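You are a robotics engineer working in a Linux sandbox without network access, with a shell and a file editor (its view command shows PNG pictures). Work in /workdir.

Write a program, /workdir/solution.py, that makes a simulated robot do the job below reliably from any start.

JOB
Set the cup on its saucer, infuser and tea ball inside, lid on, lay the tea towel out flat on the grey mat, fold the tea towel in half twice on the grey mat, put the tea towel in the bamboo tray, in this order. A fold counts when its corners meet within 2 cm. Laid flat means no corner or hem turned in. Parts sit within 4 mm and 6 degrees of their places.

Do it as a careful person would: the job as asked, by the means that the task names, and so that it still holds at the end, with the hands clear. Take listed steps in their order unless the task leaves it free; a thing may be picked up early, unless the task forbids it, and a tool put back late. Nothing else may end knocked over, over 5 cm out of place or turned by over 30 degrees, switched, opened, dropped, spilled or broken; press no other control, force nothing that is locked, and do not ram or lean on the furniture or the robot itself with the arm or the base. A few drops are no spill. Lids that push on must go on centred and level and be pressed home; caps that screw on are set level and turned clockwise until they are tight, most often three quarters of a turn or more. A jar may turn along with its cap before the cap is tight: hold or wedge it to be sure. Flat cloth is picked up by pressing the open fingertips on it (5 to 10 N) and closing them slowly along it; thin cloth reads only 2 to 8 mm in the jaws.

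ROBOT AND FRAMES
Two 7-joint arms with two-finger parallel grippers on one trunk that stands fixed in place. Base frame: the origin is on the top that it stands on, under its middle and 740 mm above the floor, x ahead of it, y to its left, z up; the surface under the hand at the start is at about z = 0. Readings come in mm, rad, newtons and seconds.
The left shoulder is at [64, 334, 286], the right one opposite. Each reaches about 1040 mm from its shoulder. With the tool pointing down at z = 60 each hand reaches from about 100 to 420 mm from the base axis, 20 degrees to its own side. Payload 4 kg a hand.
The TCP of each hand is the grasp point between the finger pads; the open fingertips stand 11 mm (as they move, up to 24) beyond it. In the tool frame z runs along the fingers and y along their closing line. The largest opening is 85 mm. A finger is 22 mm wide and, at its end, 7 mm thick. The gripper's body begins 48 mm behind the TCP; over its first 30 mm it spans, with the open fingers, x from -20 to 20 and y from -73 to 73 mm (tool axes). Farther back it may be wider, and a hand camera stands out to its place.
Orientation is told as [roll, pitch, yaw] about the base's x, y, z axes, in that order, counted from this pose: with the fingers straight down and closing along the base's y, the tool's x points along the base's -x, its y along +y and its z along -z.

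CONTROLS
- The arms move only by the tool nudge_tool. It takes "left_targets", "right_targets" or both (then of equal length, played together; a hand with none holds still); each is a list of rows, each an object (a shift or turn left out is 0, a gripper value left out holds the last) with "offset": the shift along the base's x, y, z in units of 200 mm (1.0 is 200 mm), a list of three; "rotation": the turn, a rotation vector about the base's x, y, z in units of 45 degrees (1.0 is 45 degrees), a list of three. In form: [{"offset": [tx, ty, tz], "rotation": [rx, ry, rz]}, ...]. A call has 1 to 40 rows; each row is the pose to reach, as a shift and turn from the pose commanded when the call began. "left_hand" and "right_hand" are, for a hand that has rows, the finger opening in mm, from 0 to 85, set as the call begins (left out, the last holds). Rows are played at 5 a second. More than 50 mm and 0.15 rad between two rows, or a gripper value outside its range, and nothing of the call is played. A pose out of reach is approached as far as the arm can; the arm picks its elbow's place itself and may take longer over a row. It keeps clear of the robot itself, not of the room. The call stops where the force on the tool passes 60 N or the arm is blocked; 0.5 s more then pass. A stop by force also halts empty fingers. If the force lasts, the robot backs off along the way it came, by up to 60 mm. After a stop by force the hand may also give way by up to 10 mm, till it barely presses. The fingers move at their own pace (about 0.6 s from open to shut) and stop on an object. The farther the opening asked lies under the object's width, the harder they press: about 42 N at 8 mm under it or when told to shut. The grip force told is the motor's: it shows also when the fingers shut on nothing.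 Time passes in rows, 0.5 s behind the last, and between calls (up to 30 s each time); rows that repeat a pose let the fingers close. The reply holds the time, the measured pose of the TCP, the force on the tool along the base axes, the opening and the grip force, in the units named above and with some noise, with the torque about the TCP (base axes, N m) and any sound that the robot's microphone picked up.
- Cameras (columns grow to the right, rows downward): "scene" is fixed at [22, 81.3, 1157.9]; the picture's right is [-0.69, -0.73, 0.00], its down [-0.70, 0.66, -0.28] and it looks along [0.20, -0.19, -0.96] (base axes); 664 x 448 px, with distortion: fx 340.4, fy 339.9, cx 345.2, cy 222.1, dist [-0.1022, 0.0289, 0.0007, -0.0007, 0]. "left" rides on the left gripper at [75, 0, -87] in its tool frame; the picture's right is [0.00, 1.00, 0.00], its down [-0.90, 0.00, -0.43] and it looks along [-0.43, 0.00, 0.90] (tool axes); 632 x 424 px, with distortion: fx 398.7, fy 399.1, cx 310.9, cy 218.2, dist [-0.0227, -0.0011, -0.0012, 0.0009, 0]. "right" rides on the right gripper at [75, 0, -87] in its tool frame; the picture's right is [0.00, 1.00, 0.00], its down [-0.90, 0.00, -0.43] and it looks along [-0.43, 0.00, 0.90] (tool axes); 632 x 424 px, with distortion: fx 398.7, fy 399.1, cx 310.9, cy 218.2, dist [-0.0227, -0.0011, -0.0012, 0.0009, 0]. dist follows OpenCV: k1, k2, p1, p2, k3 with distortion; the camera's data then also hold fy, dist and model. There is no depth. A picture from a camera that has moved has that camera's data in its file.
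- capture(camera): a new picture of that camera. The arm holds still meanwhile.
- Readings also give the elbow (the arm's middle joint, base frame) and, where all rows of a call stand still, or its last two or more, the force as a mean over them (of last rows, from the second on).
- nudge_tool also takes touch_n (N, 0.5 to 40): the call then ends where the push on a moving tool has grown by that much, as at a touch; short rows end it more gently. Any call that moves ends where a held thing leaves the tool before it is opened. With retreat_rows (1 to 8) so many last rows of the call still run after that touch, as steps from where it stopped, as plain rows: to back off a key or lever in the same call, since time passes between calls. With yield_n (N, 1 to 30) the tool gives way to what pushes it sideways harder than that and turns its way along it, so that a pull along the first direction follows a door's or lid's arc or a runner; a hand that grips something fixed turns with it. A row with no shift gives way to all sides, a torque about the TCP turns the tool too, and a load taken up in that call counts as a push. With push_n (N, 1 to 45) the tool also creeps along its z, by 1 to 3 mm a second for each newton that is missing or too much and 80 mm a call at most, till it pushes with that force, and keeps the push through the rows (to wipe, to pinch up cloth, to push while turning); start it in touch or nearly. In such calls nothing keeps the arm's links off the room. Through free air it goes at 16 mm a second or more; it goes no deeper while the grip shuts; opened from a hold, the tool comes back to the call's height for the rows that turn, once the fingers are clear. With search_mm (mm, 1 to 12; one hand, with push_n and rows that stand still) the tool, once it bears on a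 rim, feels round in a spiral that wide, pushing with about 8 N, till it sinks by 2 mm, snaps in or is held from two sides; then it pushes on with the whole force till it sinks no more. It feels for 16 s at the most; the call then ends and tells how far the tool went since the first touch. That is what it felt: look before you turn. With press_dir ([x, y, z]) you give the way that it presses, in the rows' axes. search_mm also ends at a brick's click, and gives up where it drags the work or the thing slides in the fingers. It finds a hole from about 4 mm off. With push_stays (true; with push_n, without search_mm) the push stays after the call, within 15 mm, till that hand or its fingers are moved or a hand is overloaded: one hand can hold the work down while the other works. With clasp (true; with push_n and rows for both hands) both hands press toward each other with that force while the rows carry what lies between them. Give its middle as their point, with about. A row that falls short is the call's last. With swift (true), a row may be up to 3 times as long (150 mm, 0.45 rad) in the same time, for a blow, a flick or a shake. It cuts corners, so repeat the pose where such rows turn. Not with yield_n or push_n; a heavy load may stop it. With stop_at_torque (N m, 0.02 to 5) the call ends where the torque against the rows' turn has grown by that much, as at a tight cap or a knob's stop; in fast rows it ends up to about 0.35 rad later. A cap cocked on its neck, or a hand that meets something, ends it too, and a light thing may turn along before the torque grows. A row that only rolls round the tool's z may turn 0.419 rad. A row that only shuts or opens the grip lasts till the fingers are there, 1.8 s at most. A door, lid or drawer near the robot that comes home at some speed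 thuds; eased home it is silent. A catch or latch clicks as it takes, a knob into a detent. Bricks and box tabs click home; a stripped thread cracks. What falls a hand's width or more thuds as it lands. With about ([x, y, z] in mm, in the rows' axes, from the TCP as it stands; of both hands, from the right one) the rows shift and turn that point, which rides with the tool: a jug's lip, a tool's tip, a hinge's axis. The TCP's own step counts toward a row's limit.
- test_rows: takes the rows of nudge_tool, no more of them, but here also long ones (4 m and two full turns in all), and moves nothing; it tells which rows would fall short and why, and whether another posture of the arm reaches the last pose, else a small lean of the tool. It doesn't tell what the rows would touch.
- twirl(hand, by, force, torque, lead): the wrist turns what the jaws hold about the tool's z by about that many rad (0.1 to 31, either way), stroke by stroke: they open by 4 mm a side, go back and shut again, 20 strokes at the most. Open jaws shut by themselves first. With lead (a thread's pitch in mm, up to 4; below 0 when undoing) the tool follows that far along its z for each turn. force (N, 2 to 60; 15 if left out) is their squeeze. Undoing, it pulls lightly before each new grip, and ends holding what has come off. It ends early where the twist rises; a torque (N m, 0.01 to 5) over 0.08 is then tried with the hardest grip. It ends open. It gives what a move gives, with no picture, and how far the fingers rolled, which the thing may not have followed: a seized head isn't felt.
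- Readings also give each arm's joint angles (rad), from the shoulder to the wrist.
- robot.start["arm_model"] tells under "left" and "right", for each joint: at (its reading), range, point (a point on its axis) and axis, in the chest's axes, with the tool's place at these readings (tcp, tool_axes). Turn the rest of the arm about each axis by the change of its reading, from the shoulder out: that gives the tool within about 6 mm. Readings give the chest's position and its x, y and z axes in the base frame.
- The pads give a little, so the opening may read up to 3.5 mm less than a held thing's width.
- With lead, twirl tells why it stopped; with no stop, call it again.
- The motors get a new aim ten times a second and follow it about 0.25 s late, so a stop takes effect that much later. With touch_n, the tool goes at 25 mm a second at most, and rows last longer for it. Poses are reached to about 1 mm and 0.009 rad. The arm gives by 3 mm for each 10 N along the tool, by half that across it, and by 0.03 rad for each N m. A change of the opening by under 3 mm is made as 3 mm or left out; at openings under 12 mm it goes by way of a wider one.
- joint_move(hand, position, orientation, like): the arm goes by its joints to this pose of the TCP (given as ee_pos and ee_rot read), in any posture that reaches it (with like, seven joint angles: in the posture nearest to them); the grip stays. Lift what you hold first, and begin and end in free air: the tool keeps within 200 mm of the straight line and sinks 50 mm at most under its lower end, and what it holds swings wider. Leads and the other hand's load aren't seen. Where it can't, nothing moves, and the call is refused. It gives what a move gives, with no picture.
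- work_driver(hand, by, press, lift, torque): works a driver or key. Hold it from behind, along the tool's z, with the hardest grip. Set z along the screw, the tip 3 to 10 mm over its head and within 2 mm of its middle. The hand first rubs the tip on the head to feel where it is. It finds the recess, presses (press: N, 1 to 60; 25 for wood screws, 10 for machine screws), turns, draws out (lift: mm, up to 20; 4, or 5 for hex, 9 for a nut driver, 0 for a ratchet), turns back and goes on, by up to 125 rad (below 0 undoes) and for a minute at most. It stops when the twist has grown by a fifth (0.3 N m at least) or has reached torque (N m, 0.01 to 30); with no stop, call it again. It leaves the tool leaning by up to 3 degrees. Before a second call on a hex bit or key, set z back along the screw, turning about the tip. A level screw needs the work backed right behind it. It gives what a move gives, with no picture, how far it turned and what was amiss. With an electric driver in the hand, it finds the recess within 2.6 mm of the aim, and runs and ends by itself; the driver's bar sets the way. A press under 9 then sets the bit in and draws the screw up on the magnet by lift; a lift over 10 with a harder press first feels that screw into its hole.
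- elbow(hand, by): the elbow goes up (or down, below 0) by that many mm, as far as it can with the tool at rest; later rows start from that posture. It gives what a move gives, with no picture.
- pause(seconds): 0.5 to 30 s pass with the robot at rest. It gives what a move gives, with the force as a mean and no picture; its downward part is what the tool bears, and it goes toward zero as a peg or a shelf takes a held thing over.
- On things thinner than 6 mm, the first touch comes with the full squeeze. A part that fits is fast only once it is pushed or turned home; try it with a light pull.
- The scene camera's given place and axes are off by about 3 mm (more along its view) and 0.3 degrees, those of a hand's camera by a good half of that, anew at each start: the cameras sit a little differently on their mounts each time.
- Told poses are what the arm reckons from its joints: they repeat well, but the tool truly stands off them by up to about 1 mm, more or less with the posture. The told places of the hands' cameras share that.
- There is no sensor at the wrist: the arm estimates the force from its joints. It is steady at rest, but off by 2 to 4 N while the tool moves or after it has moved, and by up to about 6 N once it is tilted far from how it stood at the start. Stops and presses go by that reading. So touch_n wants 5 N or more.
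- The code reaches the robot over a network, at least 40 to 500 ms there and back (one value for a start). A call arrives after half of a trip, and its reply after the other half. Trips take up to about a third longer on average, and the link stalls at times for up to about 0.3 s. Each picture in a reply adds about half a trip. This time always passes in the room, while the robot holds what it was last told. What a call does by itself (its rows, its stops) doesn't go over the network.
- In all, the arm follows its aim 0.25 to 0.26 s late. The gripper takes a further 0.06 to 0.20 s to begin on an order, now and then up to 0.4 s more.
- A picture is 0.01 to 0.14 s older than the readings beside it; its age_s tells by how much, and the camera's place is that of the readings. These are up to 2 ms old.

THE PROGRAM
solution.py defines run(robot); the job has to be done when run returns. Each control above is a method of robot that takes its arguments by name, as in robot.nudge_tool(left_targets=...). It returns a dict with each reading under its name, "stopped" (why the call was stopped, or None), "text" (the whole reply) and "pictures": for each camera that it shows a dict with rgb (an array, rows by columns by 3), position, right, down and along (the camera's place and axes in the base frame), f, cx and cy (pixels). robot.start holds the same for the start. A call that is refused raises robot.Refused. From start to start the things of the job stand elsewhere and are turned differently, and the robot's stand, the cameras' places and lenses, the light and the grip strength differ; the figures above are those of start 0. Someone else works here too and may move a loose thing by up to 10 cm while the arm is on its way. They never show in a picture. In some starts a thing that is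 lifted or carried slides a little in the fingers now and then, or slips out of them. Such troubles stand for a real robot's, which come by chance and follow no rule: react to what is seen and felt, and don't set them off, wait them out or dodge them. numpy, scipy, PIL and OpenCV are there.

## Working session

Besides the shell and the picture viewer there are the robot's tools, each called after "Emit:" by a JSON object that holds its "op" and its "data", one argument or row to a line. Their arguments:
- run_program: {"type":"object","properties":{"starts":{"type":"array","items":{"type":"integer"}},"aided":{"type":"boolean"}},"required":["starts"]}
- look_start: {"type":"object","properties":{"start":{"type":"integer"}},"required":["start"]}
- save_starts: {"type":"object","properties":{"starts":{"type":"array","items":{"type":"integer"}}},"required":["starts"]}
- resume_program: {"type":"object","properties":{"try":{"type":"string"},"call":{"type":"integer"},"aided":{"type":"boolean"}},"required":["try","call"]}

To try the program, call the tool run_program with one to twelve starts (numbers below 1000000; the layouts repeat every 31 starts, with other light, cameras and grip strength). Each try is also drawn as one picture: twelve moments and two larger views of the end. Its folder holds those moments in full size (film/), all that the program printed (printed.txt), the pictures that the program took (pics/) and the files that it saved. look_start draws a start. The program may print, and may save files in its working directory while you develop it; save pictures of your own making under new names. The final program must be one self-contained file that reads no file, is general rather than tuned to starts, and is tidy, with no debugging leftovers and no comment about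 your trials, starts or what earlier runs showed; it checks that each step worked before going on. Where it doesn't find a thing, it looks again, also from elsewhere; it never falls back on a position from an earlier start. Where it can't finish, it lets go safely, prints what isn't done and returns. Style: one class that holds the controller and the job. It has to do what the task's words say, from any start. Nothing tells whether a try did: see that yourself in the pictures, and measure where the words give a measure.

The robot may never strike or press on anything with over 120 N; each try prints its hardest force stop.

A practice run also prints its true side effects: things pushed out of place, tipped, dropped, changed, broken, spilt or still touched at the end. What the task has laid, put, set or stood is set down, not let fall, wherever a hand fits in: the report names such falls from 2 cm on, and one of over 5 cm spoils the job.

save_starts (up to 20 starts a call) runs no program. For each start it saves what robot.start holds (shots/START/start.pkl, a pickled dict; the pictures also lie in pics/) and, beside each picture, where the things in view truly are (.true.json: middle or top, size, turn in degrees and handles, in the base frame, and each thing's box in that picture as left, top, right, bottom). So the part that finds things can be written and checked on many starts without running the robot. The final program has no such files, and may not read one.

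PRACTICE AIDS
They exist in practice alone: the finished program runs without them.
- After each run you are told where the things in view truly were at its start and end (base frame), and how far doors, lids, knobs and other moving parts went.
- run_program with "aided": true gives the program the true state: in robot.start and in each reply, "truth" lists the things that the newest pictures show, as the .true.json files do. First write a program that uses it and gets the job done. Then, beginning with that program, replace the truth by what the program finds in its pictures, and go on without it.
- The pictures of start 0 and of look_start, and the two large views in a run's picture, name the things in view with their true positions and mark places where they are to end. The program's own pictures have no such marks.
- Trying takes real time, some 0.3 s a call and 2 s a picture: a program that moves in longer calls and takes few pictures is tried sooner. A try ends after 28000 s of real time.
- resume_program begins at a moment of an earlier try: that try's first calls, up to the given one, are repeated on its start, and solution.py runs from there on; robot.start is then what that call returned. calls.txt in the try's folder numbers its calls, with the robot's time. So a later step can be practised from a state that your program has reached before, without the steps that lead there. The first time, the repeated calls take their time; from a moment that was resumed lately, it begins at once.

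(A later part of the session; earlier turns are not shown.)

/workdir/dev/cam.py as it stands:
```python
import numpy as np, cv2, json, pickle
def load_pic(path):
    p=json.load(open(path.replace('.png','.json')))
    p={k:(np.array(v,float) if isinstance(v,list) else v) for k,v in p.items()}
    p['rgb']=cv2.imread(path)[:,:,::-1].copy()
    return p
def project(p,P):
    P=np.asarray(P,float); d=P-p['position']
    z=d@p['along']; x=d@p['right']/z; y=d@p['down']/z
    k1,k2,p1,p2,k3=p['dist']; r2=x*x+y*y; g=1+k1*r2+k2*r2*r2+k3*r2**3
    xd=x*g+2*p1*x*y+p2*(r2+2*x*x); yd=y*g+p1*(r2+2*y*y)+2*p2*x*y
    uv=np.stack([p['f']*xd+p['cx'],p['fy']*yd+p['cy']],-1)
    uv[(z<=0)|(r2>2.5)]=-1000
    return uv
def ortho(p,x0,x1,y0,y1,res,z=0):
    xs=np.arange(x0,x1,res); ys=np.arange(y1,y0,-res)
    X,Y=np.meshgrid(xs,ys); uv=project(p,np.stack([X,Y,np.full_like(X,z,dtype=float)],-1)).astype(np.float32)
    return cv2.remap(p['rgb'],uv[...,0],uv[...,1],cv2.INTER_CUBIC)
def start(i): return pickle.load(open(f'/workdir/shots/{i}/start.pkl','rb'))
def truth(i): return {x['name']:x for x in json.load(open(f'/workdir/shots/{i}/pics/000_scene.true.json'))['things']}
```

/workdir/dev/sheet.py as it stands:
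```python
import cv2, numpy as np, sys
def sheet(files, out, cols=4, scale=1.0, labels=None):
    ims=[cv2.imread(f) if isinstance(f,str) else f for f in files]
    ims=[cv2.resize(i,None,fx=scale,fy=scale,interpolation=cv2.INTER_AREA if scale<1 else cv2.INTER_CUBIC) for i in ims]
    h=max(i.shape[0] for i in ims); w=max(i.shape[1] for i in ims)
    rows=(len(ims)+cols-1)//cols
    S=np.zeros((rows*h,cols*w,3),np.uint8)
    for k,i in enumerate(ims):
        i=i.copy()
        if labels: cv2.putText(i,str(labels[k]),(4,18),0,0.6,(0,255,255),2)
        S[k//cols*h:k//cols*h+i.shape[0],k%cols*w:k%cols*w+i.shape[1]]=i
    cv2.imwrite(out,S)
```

View /workdir/dev/o.png

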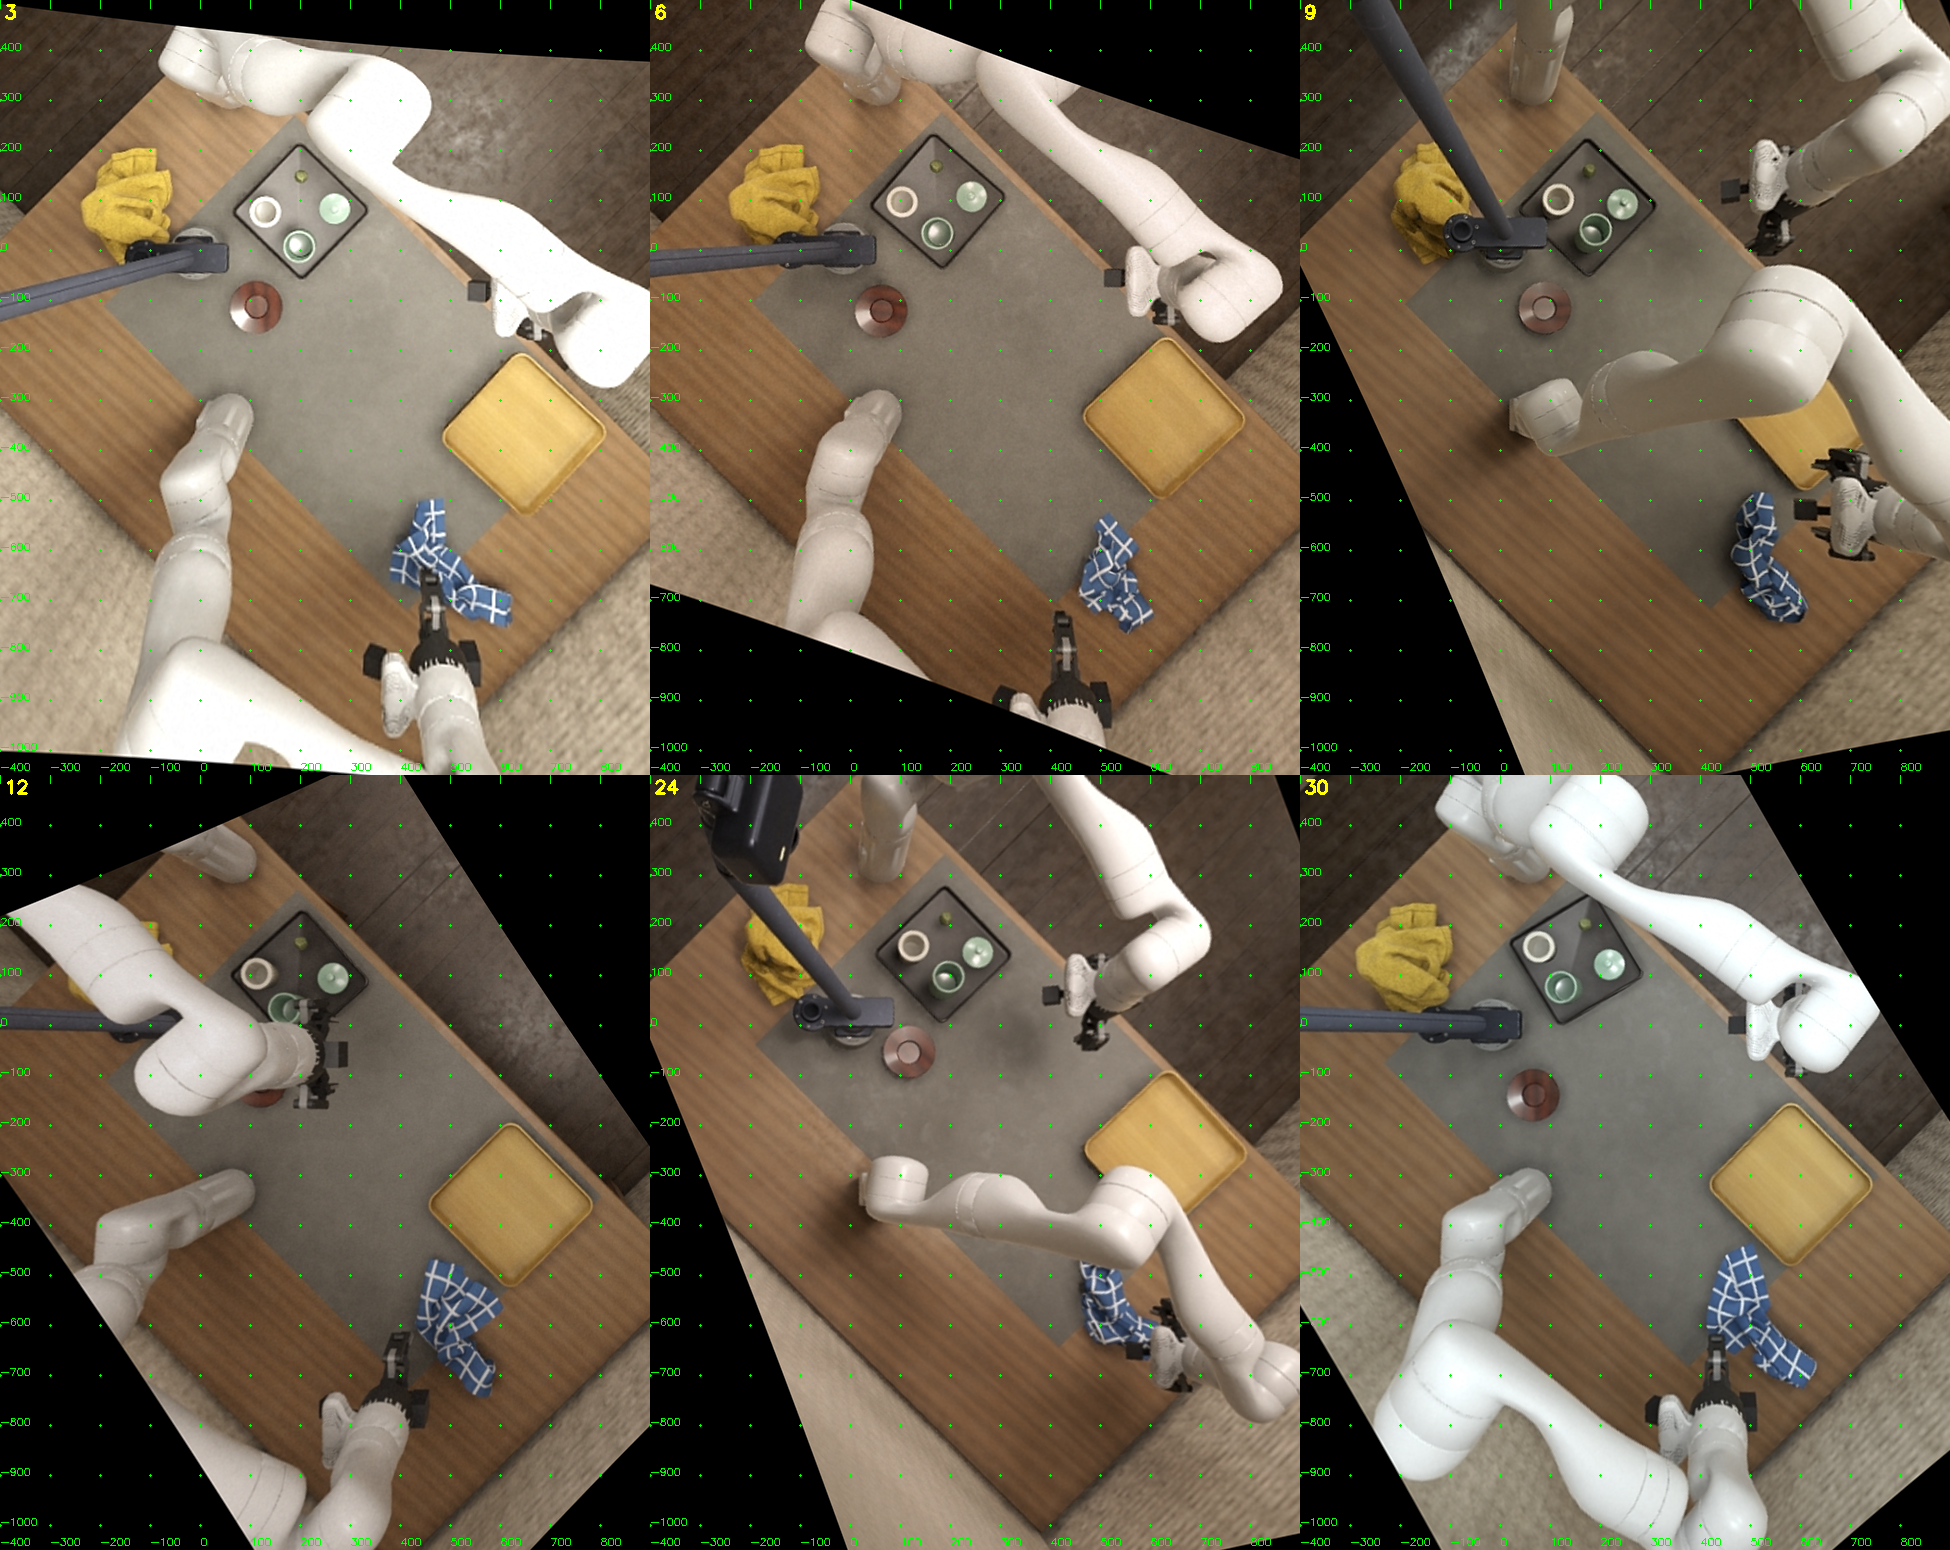

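```bash
cd /workdir/dev; python3 -c "
from cam import *; from sheet import sheet
ims=[]
L=list(range(24))
for i in L:
    t=truth(i)['tea towel']; c=t['centre']
    o=ortho(start(i)['pictures']['right'],c[0]-160,c[0]+160,c[1]-160,c[1]+160,1.,15)[:,:,::-1].copy()
    for k,q in enumerate(t['own_corners']):
        cv2.circle(o,(int(q[0]-c[0]+160),int(c[1]+160-q[1])),4,(0,0,255),1)
    ims.append(o)
sheet(ims,'o.png',6,1.0,L)
"; cat ../shots/3/pics/000_right.json; for i in 1 2 5 7; do python3 -c "
from cam import *
for c,p in start($i)['pictures'].items(): print(c,p['rgb'].shape,p['f'],p['dist'])"; done
```

```text
{"position": [331.4, -482.1, 403.0], "right": [0.0004, 1.0, -0.0016], "down": [0.9028, 0.0003, 0.4302], "along": [0.4302, -0.0017, -0.9028], "f": 398.7, "cx": 310.9, "cy": 218.2, "fy": 399.1, "dist": [-0.0227, -0.0011, -0.0012, 0.0009, 0], "model": "radial", "age_s": 0.092}scene (448, 664, 3) 453.0 [-0.1022  0.0289  0.0007 -0.0007  0.    ]
right (424, 632, 3) 398.7 [-0.0227 -0.0011 -0.0012  0.0009  0.    ]
left (424, 632, 3) 398.7 [-0.0227 -0.0011 -0.0012  0.0009  0.    ]
scene (448, 664, 3) 548.6 [-0.1022  0.0289  0.0007 -0.0007  0.    ]
right (424, 632, 3) 398.7 [-0.0227 -0.0011 -0.0012  0.0009  0.    ]
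left (424, 632, 3) 398.7 [-0.0227 -0.0011 -0.0012  0.0009  0.    ]
scene (448, 664, 3) 496.1 [-0.1022  0.0289  0.0007 -0.0007  0.    ]
right (424, 632, 3) 398.7 [-0.0227 -0.0011 -0.0012  0.0009  0.    ]
left (424, 632, 3) 398.7 [-0.0227 -0.0011 -0.0012  0.0009  0.    ]
scene (448, 664, 3) 473.4 [-0.1022  0.0289  0.0007 -0.0007  0.    ]
right (424, 632, 3) 398.7 [-0.0227 -0.0011 -0.0012  0.0009  0.    ]
left (424, 632, 3) 398.7 [-0.0227 -0.0011 -0.0012  0.0009  0.    ]
```

View /workdir/dev/o.png

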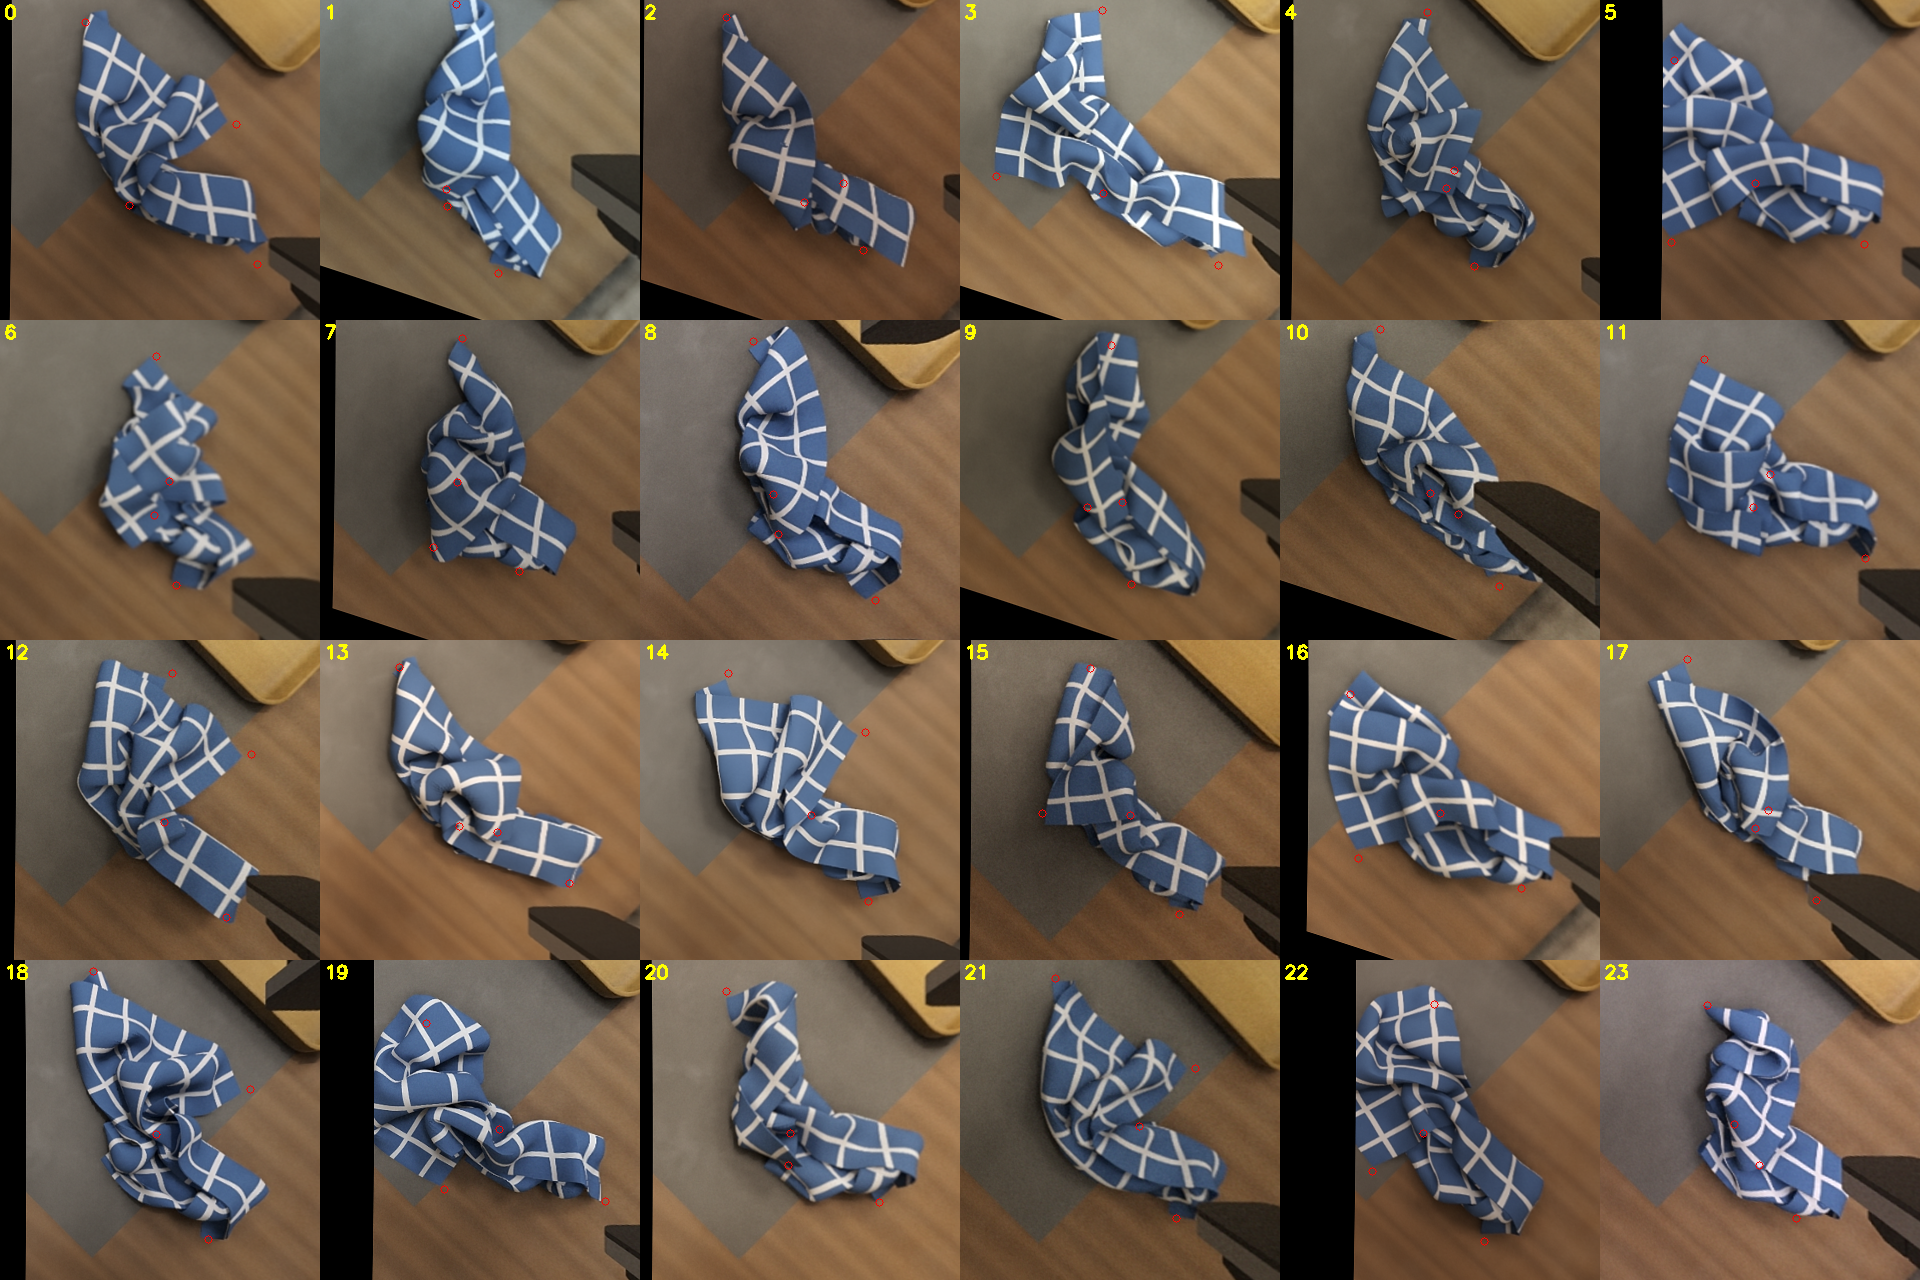

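```bash
cd /workdir/dev; cat > lib0.py <<'E'
import numpy as np, cv2, time, json, os, sys
from scipy.spatial.transform import Rotation as Rot, Slerp
DOWN=np.diag([-1.,1.,-1.])
def ori(yaw=0,tilt=0,tdir=0):
    """degrees; fingers lean by tilt so that they point toward azimuth tdir"""
    a=np.radians(tdir)
    return (Rot.from_rotvec(np.radians(tilt)*np.array([np.sin(a),-np.cos(a),0]))*Rot.from_euler('z',yaw,degrees=True)).as_matrix()@DOWN
class B:
    def __init__(s,robot):
        s.r=robot; s.last=robot.start; s.t0=time.time()
    def pose(s,h):
        return np.array(s.last[h+'_ee_pos'],float), Rot.from_euler('xyz',s.last[h+'_ee_rot']).as_matrix()@DOWN
    def call(s,name,**k):
        t=time.time(); r=getattr(s.r,name)(**k)
        if 'left_ee_pos' in r: s.last=r
        print(f"[{name} {time.time()-t:.1f}s] t={r.get('time_s')} stop={r.get('stopped')} pics={list(r.get('pictures',{}))}")
        return r
    def show(s,h):
        l=s.last; print('  ',h,l[h+'_ee_pos'],l[h+'_ee_rot'],'F',l[h+'_wrist_force'],'w',l[h+'_gripper_width'],l[h+'_finger_force'],'q',l[h+'_joint angles'],l[h+'_elbow'])
    def rows(s,h,p,R,n):
        p0,R0=s.pose(h); rv=Rot.from_matrix(R@R0.T).as_rotvec()
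        return [dict(offset=((p-p0)*(k+1)/n/200).tolist(),rotation=(rv*(k+1)/n/(np.pi/4)).tolist()) for k in range(n)]
    def go(s,step=45,hold=0,grip={},kw={},**tg):
        n=1; T={}
        for h,(p,R) in tg.items():
            p0,R0=s.pose(h); p=p0 if p is None else np.array(p,float); R=R0 if R is None else R; T[h]=(p,R)
            n=max(n,int(np.ceil(np.linalg.norm(p-p0)/step)),int(np.ceil(Rot.from_matrix(R@R0.T).magnitude()/0.14)))
        k=dict(kw)
        for h,(p,R) in T.items():
            r=s.rows(h,p,R,n); k[h+'_targets']=r+[r[-1]]*hold
            if h in grip: k[h+'_hand']=grip[h]
        r=s.call('nudge_tool',**k)
        for h in T: s.show(h)
        return r
    def cap(s,c):
        r=s.call('capture',camera=c); s.tr=r.get('truth'); return r['pictures'][c]
    def towel(s):
        t=s.tr; t=t['things'] if isinstance(t,dict) else t
        x=[x for x in t if x['name']=='tea towel']
        print('   towel',x[0] if x else None); return x[0] if x else None
E
cat > e1.py <<'E'
def run(robot):
    b=B(robot); print(os.getcwd(), os.path.exists('/workdir/dev'))
    print(robot.start['truth'])
    r=b.go(left=([330,60,260],ori(0)))
    print(r['text']); print(r.keys())
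    r=b.call('test_rows',left_targets=b.rows('left',np.array([300,60,220.]),ori(170),10)); print(r)
    r=b.go(left=([300,60,220],ori(90)))
    r=b.go(left=([260,60,200],ori(170)))
    b.cap('left'); 
    r=b.go(left=([220,-60,200],ori(170)))
    b.cap('left'); 
    r=b.go(left=([350,-60,350],ori(170,40,180)))
    b.cap('left'); 
    b.cap('scene'); t=b.towel()
    c=np.array(t['own_corners'][2])
    b.go(right=([c[0]+10,c[1]-25,150],ori(0)),grip=dict(right=50))
    b.cap('right')
    r=b.go(right=([c[0]+10,c[1]-25,0],ori(0)),kw=dict(touch_n=6),step=10); print(r['text'])
    r=b.go(right=(None,None),hold=6,grip=dict(right=0),kw=dict(push_n=6)); print(r['text'])
    b.cap('right')
    b.go(right=([c[0]+10,c[1]-25,480],ori(0)),hold=3)
    b.cap('right'); b.cap('scene'); b.towel()
    b.go(right=([450,-350,480],ori(0)),hold=3)
    r=b.go(left=([330,0,300],ori(90)))
    r=b.go(left=([330,-50,300],ori(-70,55,-70)))
    b.cap('left'); b.towel()
E
cat lib0.py e1.py > ../solution.py
```

```text
(no output)
```

Emit:
{"op": "run_program", "data": {
  "starts": [0],
  "aided": true
}}

```text
start 0: the program ran to its end; ended at 44 s after 22 calls; force stops 0; side effects: blue towel is still touched; picture: runs/003_start0/film.png
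truly, at the start (base frame, mm): wooden saucer middle [119.0, -125.0, 8.0], turned -147.0 degrees; tall tea cup middle [198.0, 8.0, 39.0], turned 46.0 degrees; tea infuser middle [132.0, 72.0, 29.0], turned 46.0 degrees; tea ball middle [198.0, 140.0, 16.0], turned 46.0 degrees; tea cup lid middle [264.0, 76.0, 19.0], turned 46.0 degrees; tea towel middle [538.0, -618.0, 17.0], its own corners [[635.0, -722.0, 1.0], [507.0, -663.0, 5.0], [463.0, -480.0, 1.0], [614.0, -582.0, 1.0]], 25% lying open; grey mat top [301.0, -223.0, 0.0], turned 135.0 degrees; towel basket top [657.0, -372.0, 4.0], turned 135.0 degrees; bamboo tray middle [657.0, -372.0, 14.0], turned 135.0 degrees
truly, at the end (base frame, mm): wooden saucer middle [119.0, -125.0, 8.0], turned -147.0 degrees; tall tea cup middle [198.0, 8.0, 39.0], turned 46.0 degrees; tea infuser middle [132.0, 72.0, 29.0], turned 46.0 degrees; tea ball middle [198.0, 140.0, 16.0], turned 46.0 degrees; tea cup lid middle [264.0, 76.0, 19.0], turned 46.0 degrees; tea towel middle [469.0, -359.0, 299.0], its own corners [[498.0, -395.0, 90.0], [498.0, -363.0, 167.0], [440.0, -353.0, 451.0], [433.0, -323.0, 320.0]], 11% lying open; grey mat top [301.0, -223.0, 0.0], turned 135.0 degrees; towel basket top [657.0, -372.0, 4.0], turned 135.0 degrees; black tray middle [197.0, 72.0, 7.0], turned 136.0 degrees
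27.6
left_ee_pos: [345.2, -60.2, 345.5]
left_ee_rot: [0.145, -0.661, 2.911]
left_wrist_force: [-1.4, -0.2, -0.1]
left_mean force: [-1.49, -0.23, -0.12]
left_ft_torque: [0.25, -0.13, 0.08]
left_gripper_width: 85.3
left_finger_force: 0.0
left_joint angles: [0.525, 0.845, -0.483, 0.726, -0.197, 2.047, -0.812]
left_elbow: [334.0, 178.0, 567.1]
right_ee_pos: [474.3, -504.6, 28.2]
right_ee_rot: [-0.002, -0.004, 0.004]
right_wrist_force: [-1.4, 1.6, 5.7]
right_mean force: [-1.45, 1.54, 6.21]
right_ft_torque: [0.35, -0.24, -0.14]
right_gripper_width: 3.7
right_finger_force: 42.2
right_joint angles: [-0.093, 0.757, 0.464, 1.861, -0.534, 0.648, -2.255]
right_elbow: [348.9, -363.0, 590.0]
right joints allow a turn about the tool's z of: [1.222, -6.283]
chest position: [0.0, -0.0, 285.9]
chest axes: [[1.0, 0.0, 0.0001], [0.0, 1.0, -0.0001], [-0.0001, 0.0001, 1.0]]
[capture 2.2s] t=None stop=None pics=['right']
[nudge_tool 18.0s] t=31.6 stop=None pics=[]
   right [471.3, -505.3, 477.0] [0.003, 0.0, -0.005] F [-0.9, 0.5, -0.9] w 3.7 41.6 q [-0.04, 0.403, 0.721, 0.866, -0.286, 1.955, -2.536] [229.1, -343.9, 670.9]
[capture 3.0s] t=None stop=None pics=['right']
[capture 2.7s] t=None stop=None pics=['scene']
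   towel {'name': 'tea towel', 'centre': [489.0, -509.0, 296.0], 'corners': [[461.0, -455.0, 200.0], [420.0, -513.0, 135.0], [547.0, -563.0, 179.0], [569.0, -534.0, 240.0]], 'top_z': 477.0, 'own_corners': [[516.0, -537.0, 86.0], [519.0, -511.0, 164.0], [461.0, -508.0, 447.0], [450.0, -476.0, 319.0]], 'lies_open': 0.11}
[nudge_tool 9.2s] t=34.7 stop=None pics=[]
   right [450.4, -350.3, 480.1] [0.0, 0.005, 0.002] F [-1.2, -1.2, 0.3] w 3.7 41.9 q [0.396, 0.237, 0.66, 1.065, -0.15, 1.89, -2.937] [157.9, -295.9, 694.0]
[nudge_tool 11.5s] t=37.7 stop=None pics=[]
   left [329.3, -0.2, 300.3] [0.0, -0.001, 1.567] F [0.2, 0.1, 0.9] w 85.3 0.1 q [0.356, 0.393, -0.77, 1.51, 0.276, 1.354, 0.426] [209.1, 281.9, 676.0]
[nudge_tool 22.9s] t=43.4 stop=None pics=[]
   left [331.1, -49.7, 299.1] [-0.002, -0.962, -1.22] F [-1.1, -0.3, 1.8] w 85.3 0.1 q [-0.412, 0.157, -1.155, 2.323, 1.237, -0.318, 2.33] [111.1, 362.0, 702.0]
[capture 3.0s] t=None stop=None pics=['left']
   towel {'name': 'tea towel', 'centre': [469.0, -359.0, 299.0], 'corners': [[438.0, -308.0, 201.0], [401.0, -368.0, 138.0], [535.0, -415.0, 197.0], [549.0, -379.0, 254.0]], 'top_z': 480.0, 'own_corners': [[498.0, -395.0, 90.0], [498.0, -362.0, 167.0], [440.0, -353.0, 451.0], [433.0, -323.0, 320.0]], 'lies_open': 0.11}
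```

```bash
cd /workdir; ls runs/003_start0 runs/003_start0/pics; head -c 9000 runs/003_start0/printed.txt | cut -c1-420; cat runs/003_start0/calls.txt | cut -c1-200 | head -30
```

```text
runs/003_start0:
calls.txt
film
film.png
pics
printed.txt
solution.py

runs/003_start0/pics:
000_left.json
000_left.png
000_right.json
000_right.png
000_scene.json
000_scene.png
006_left.json
006_left.png
009_left.json
009_left.png
011_left.json
011_left.png
012_scene.json
012_scene.png
014_right.json
014_right.png
018_right.json
018_right.png
021_right.json
021_right.png
022_scene.json
022_scene.png
028_left.json
028_left.png
/workdir/runs/003_start0 True
[{'name': 'wooden saucer', 'centre': [119.0, -125.0, 8.0], 'size': [104.0, 104.0, 15.0], 'yaw': -147.0, 'tilt': 0, 'foot_top_z': [0.0, 15.0]}, {'name': 'tall tea cup', 'centre': [198.0, 8.0, 39.0], 'size': [61.0, 59.0, 70.0], 'yaw': 46.0, 'tilt': 0, 'foot_top_z': [4.0, 74.0]}, {'name': 'tea infuser', 'centre': [132.0, 72.0, 29.0], 'size': [59.0, 59.0, 49.0], 'yaw': 46.0, 'tilt': 0, 'foot_top_z': [4.0, 53.0]}, {'name'
[nudge_tool 2.5s] t=1.9 stop=None pics=[]
   left [329.7, 60.3, 260.0] [-0.002, -0.002, 0.0] F [-0.1, -1.3, -0.6] w 85.3 0.1 q [0.784, 0.223, 0.002, 1.763, 0.0, 1.154, 2.361] [130.0, 268.1, 696.1]
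time_s: 1.9
left_ee_pos: [329.7, 60.3, 260.0]
left_ee_rot: [-0.002, -0.002, 0.0]
left_wrist_force: [-0.1, -1.3, -0.6]
left_ft_torque: [0.32, -0.14, 0.2]
left_gripper_width: 85.3
left_finger_force: 0.1
left_joint angles: [0.784, 0.223, 0.002, 1.763, 0.0, 1.154, 2.361]
left_elbow: [130.0, 268.1, 696.1]
right_ee_pos: [485.0, -550.8, 282.7]
right_ee_rot: [0.0, 0.0, 0.0]
right_wrist_force: [-0.2, 0.1, 0.2]
right_ft_torque: [0.0, -0.06, 0.01]
right_gripper_width: 85.3
right_finger_force: 0.0
right_joint angles: [-0.082, 0.466, 0.635, 1.407, -0.276, 1.36, -2.417]
right_elbow: [250.9, -352.0, 659.9]
left joints allow a turn about the tool's z of: [0.698, -6.283]
chest position: [0.0, -0.0, 285.9]
chest axes: [[1.0, 0.0001, 0.0], [-0.0001, 1.0, 0.0], [0.0, 0.0, 1.0]]
dict_keys(['stopped', 'text', 'time_s', 'left_ee_pos', 'left_ee_rot', 'left_wrist_force', 'left_ft_torque', 'left_gripper_width', 'left_finger_force', 'left_joint angles', 'left_elbow', 'right_ee_pos', 'right_ee_rot', 'right_wrist_force', 'right_ft_torque', 'right_gripper_width', 'right_finger_force', 'right_joint angles', 'right_elbow', "left joints allow a turn about the tool's z of", 'chest position', 'chest axes'
[test_rows 0.4s] t=None stop=None pics=[]
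{'stopped': None, 'text': 'every row is in reach', 'every row is in reach': '', 'truth': [{'name': 'wooden saucer', 'centre': [119.0, -125.0, 8.0], 'size': [104.0, 104.0, 15.0], 'yaw': -147.0, 'tilt': 0, 'foot_top_z': [0.0, 15.0]}, {'name': 'tall tea cup', 'centre': [198.0, 8.0, 39.0], 'size': [61.0, 59.0, 70.0], 'yaw': 46.0, 'tilt': 0, 'foot_top_z': [4.0, 74.0]}, {'name': 'tea infuser', 'centre': [132.0, 72.0, 29.0]
[nudge_tool 3.9s] t=5.4 stop=None pics=[]
   left [300.0, 60.1, 220.4] [0.004, -0.002, 1.567] F [-0.9, 0.5, -1.4] w 85.3 0.1 q [1.026, 0.225, 0.227, 1.906, -0.061, 1.019, 0.801] [113.9, 251.0, 695.9]
[nudge_tool 4.0s] t=8.3 stop=None pics=[]
   left [260.3, 59.9, 199.9] [-0.002, 0.002, 2.976] F [0.8, 1.0, 0.8] w 85.3 0.1 q [1.3, 0.208, 0.442, 2.023, -0.106, 0.934, -0.639] [90.1, 245.0, 697.0]
[capture 1.7s] t=None stop=None pics=['left']
[nudge_tool 2.1s] t=10.9 stop=None pics=[]
   left [220.4, -59.6, 199.8] [-0.002, 0.0, 2.965] F [1.4, -0.7, -0.3] w 85.3 0.1 q [1.457, 0.387, 0.384, 1.765, -0.166, 1.023, -0.836] [84.0, 169.9, 674.1]
[capture 1.8s] t=None stop=None pics=['left']
[nudge_tool 3.8s] t=14.7 stop=None pics=[]
   left [345.1, -60.4, 345.5] [0.147, -0.66, 2.911] F [-1.5, -0.2, 0.1] w 85.3 0.2 q [0.525, 0.845, -0.483, 0.726, -0.197, 2.046, -0.812] [334.1, 177.8, 567.0]
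[capture 2.5s] t=None stop=None pics=['left']
[capture 1.4s] t=None stop=None pics=['scene']
   towel {'name': 'tea towel', 'centre': [538.0, -618.0, 17.0], 'corners': [[484.0, -469.0, 12.0], [453.0, -575.0, 8.0], [635.0, -722.0, 1.0], [646.0, -701.0, 17.0]], 'top_z': 50.0, 'own_corners': [[635.0, -722.0, 1.0], [507.0, -663.0, 5.0], [463.0, -480.0, 1.0], [614.0, -582.0, 1.0]], 'lies_open': 0.25}
[nudge_tool 1.9s] t=17.1 stop=None pics=[]
   right [472.9, -505.0, 150.9] [0.0, 0.0, 0.0] F [-0.7, -0.1, -0.7] w 50.3 0.1 q [-0.007, 0.543, 0.588, 1.756, -0.36, 0.953, -2.403] [279.9, -337.9, 644.1]
[capture 1.3s] t=None stop=None pics=['right']
[nudge_tool 12.1s] t=23.8 stop=stopped in row 15 (right hand): the force on the tool changed by as much as was asked; the commanded pose now lies on the row's line, as far along as the tool got pics=[]
   right [473.5, -505.4, 23.5] [0.002, 0.0, 0.0] F [-0.8, -0.1, 3.2] w 50.3 0.1 q [-0.101, 0.766, 0.457, 1.859, -0.539, 0.642, -2.253] [351.9, -365.8, 587.1]
time_s: 23.8
left_ee_pos: [345.2, -60.2, 345.5]
left_ee_rot: [0.145, -0.661, 2.911]
left_wrist_force: [-1.4, -0.2, -0.1]
left_ft_torque: [0.24, -0.12, 0.08]
left_gripper_width: 85.3
left_finger_force: 0.0
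left_joint angles: [0.525, 0.845, -0.483, 0.726, -0.197, 2.047, -0.812]
left_elbow: [334.0, 178.0, 567.1]
right_ee_pos: [473.5, -505.4, 23.5]
right_ee_rot: [0.002, 0.0, 0.0]
right_wrist_force: [-0.8, -0.1, 3.2]
right_ft_torque: [0.35, -0.23, 0.08]
right_gripper_width: 50.3
right_finger_force: 0.1
right_joint angles: [-0.101, 0.766, 0.457, 1.859, -0.539, 0.642, -2.253]
right_elbow: [351.9, -365.8, 587.1]
right joints allow a turn about the tool's z of: [1.222, -6.283]
chest position: [0.0, -0.0, 285.9]
chest axes: [[1.0, 0.0, 0.0], [0.0, 1.0, 0.0], [0.0, 0.0, 1.0]]
stopped in row 15 (right hand): the force on the tool changed by as much as was asked; the commanded pose now lies on the row's line, as far along as the tool got
[nudge_tool 19.0s] t=27.6 stop=None pics=[]
   right [474.3, -504.6, 28.2] [-0.002, -0.004, 0.004] F [-1.4, 1.6, 5.7] w 3.7 42.2 q [-0.093, 0.757, 0.464, 1.861, -0.534, 0.648, -2.255] [348.9, -363.0, 590.0]
time_s: 27.6
left_ee_pos: [345.2, -60.2, 345.5]
left_ee_rot: [0.145, -0.661, 2.911]
left_wrist_force: [-1.4, -0.2, -0.1]
left_mean force: [-1.49, -0.23, -0.12]
left_ft_torque: [0.25, -0.13, 0.08]
left_gripper_width: 85.3
left_finger_force: 0.0
left_joint angles: [0.525, 0.845, -0.483, 0.726, -0.197, 2.047, -0.812]
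left_elbow: [334.0, 178.0, 567.1]
right_ee_pos: [474.3, -504.6, 28.2]
right_ee_rot: [-0.002, -0.004, 0.004]
right_wrist_force: [-1.4, 1.6, 5.7]
right_mean force: [-1.45, 1.54, 6.21]
right_ft_torque: [0.35, -0.24, -0.14]
right_gripper_width: 3.7
right_finger_force: 42.2
right_joint angles: [-0.093, 0.757, 0.464, 1.861, -0.534, 0.648, -2.255]
right_elbow: [348.9, -363.0, 590.0]
right joints allow a turn about the tool's z of: [1.222, -6.283]
chest position: [0.0, -0.0, 285.9]
chest axes: [[1.0, 0.0, 0.0001], [0.0, 1.0, -0.0001], [-0.0001, 0.0001, 1.0]]
[capture 2.2s] t=None stop=None pics=['right']
[nudge_tool 18.0s] t=31.6 stop=None pics=[]
   right [471.3, -505.3, 477.0] [0.003, 0.0, -0.005] F [-0.9, 0.5, -0.9] w 3.7 41.6 q [-0.04, 0.403, 0.721, 0.866, -0.286, 1.955, -2.536] [229.1, -343.9, 670.9]
[capture 3.0s] t=None stop=None pics=['right']
[capture 2.7s] t=None stop=None pics=['scene']
   towel {'name': 'tea towel', 'centre': [489.0, -509.0, 296.0], 'corners': [[461.0, -455.0, 200.0], [420.0, -513.0, 135.0], [547.0, -563.0, 179.0], [569.0, -534.0, 240.0]], 'top_z': 477.0, 'own_corners': [[516.0, -537.0, 86.0], [519.0, -511.0, 164.0], [461.0, -508.0, 447.0], [450.0, -476.0, 319.0]], 'lies_open': 0.11}
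[nudge_tool 9.2s] t=34.7 stop=None pics=[]
   right [450.4, -350.3, 480.1] [0.0, 0.005, 0.0
1 1.9 s nudge_tool
2 2.2 s test_rows
3 5.4 s nudge_tool
4 8.3 s nudge_tool
5 8.6 s capture
6 10.9 s nudge_tool
7 11.2 s capture
8 14.7 s nudge_tool
9 15.0 s capture
10 15.4 s capture
11 17.1 s nudge_tool
12 17.4 s capture
13 23.8 s nudge_tool
14 27.6 s nudge_tool
15 27.9 s capture
16 31.6 s nudge_tool
17 31.9 s capture
18 32.3 s capture
19 34.7 s nudge_tool
20 37.7 s nudge_tool
21 43.4 s nudge_tool
22 43.7 s capture
```

```bash
cd /workdir/dev; cat > pics.py <<'E'
import sys,glob
from sheet import sheet
run=sys.argv[1]; 
d=glob.glob(f'/workdir/runs/{run}*')[0]
fs=sorted(glob.glob(d+'/pics/*.png'))
sel=sys.argv[2] if len(sys.argv)>2 else 'all'
if sel=='all': fs=[f for f in fs if '/000_' not in f]
elif sel in('left','right','scene'): fs=[f for f in fs if '/000_' not in f and sel in f]
elif '-' in sel:
    a,b=map(int,sel.split('-')); fs=[f for f in fs if a<=int(f.split('/')[-1][:3])<=b]
else: fs=[f for n in sel.split(',') for f in fs if int(f.split('/')[-1][:3])==int(n)]
cols=int(sys.argv[3]) if len(sys.argv)>3 else 3
sc=float(sys.argv[4]) if len(sys.argv)>4 else 1.0
sheet(fs,'/workdir/dev/o.png',cols,sc,[f.split('/')[-1][:-4] for f in fs])
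E
python3 pics.py 003
```

```text
(no output)
```

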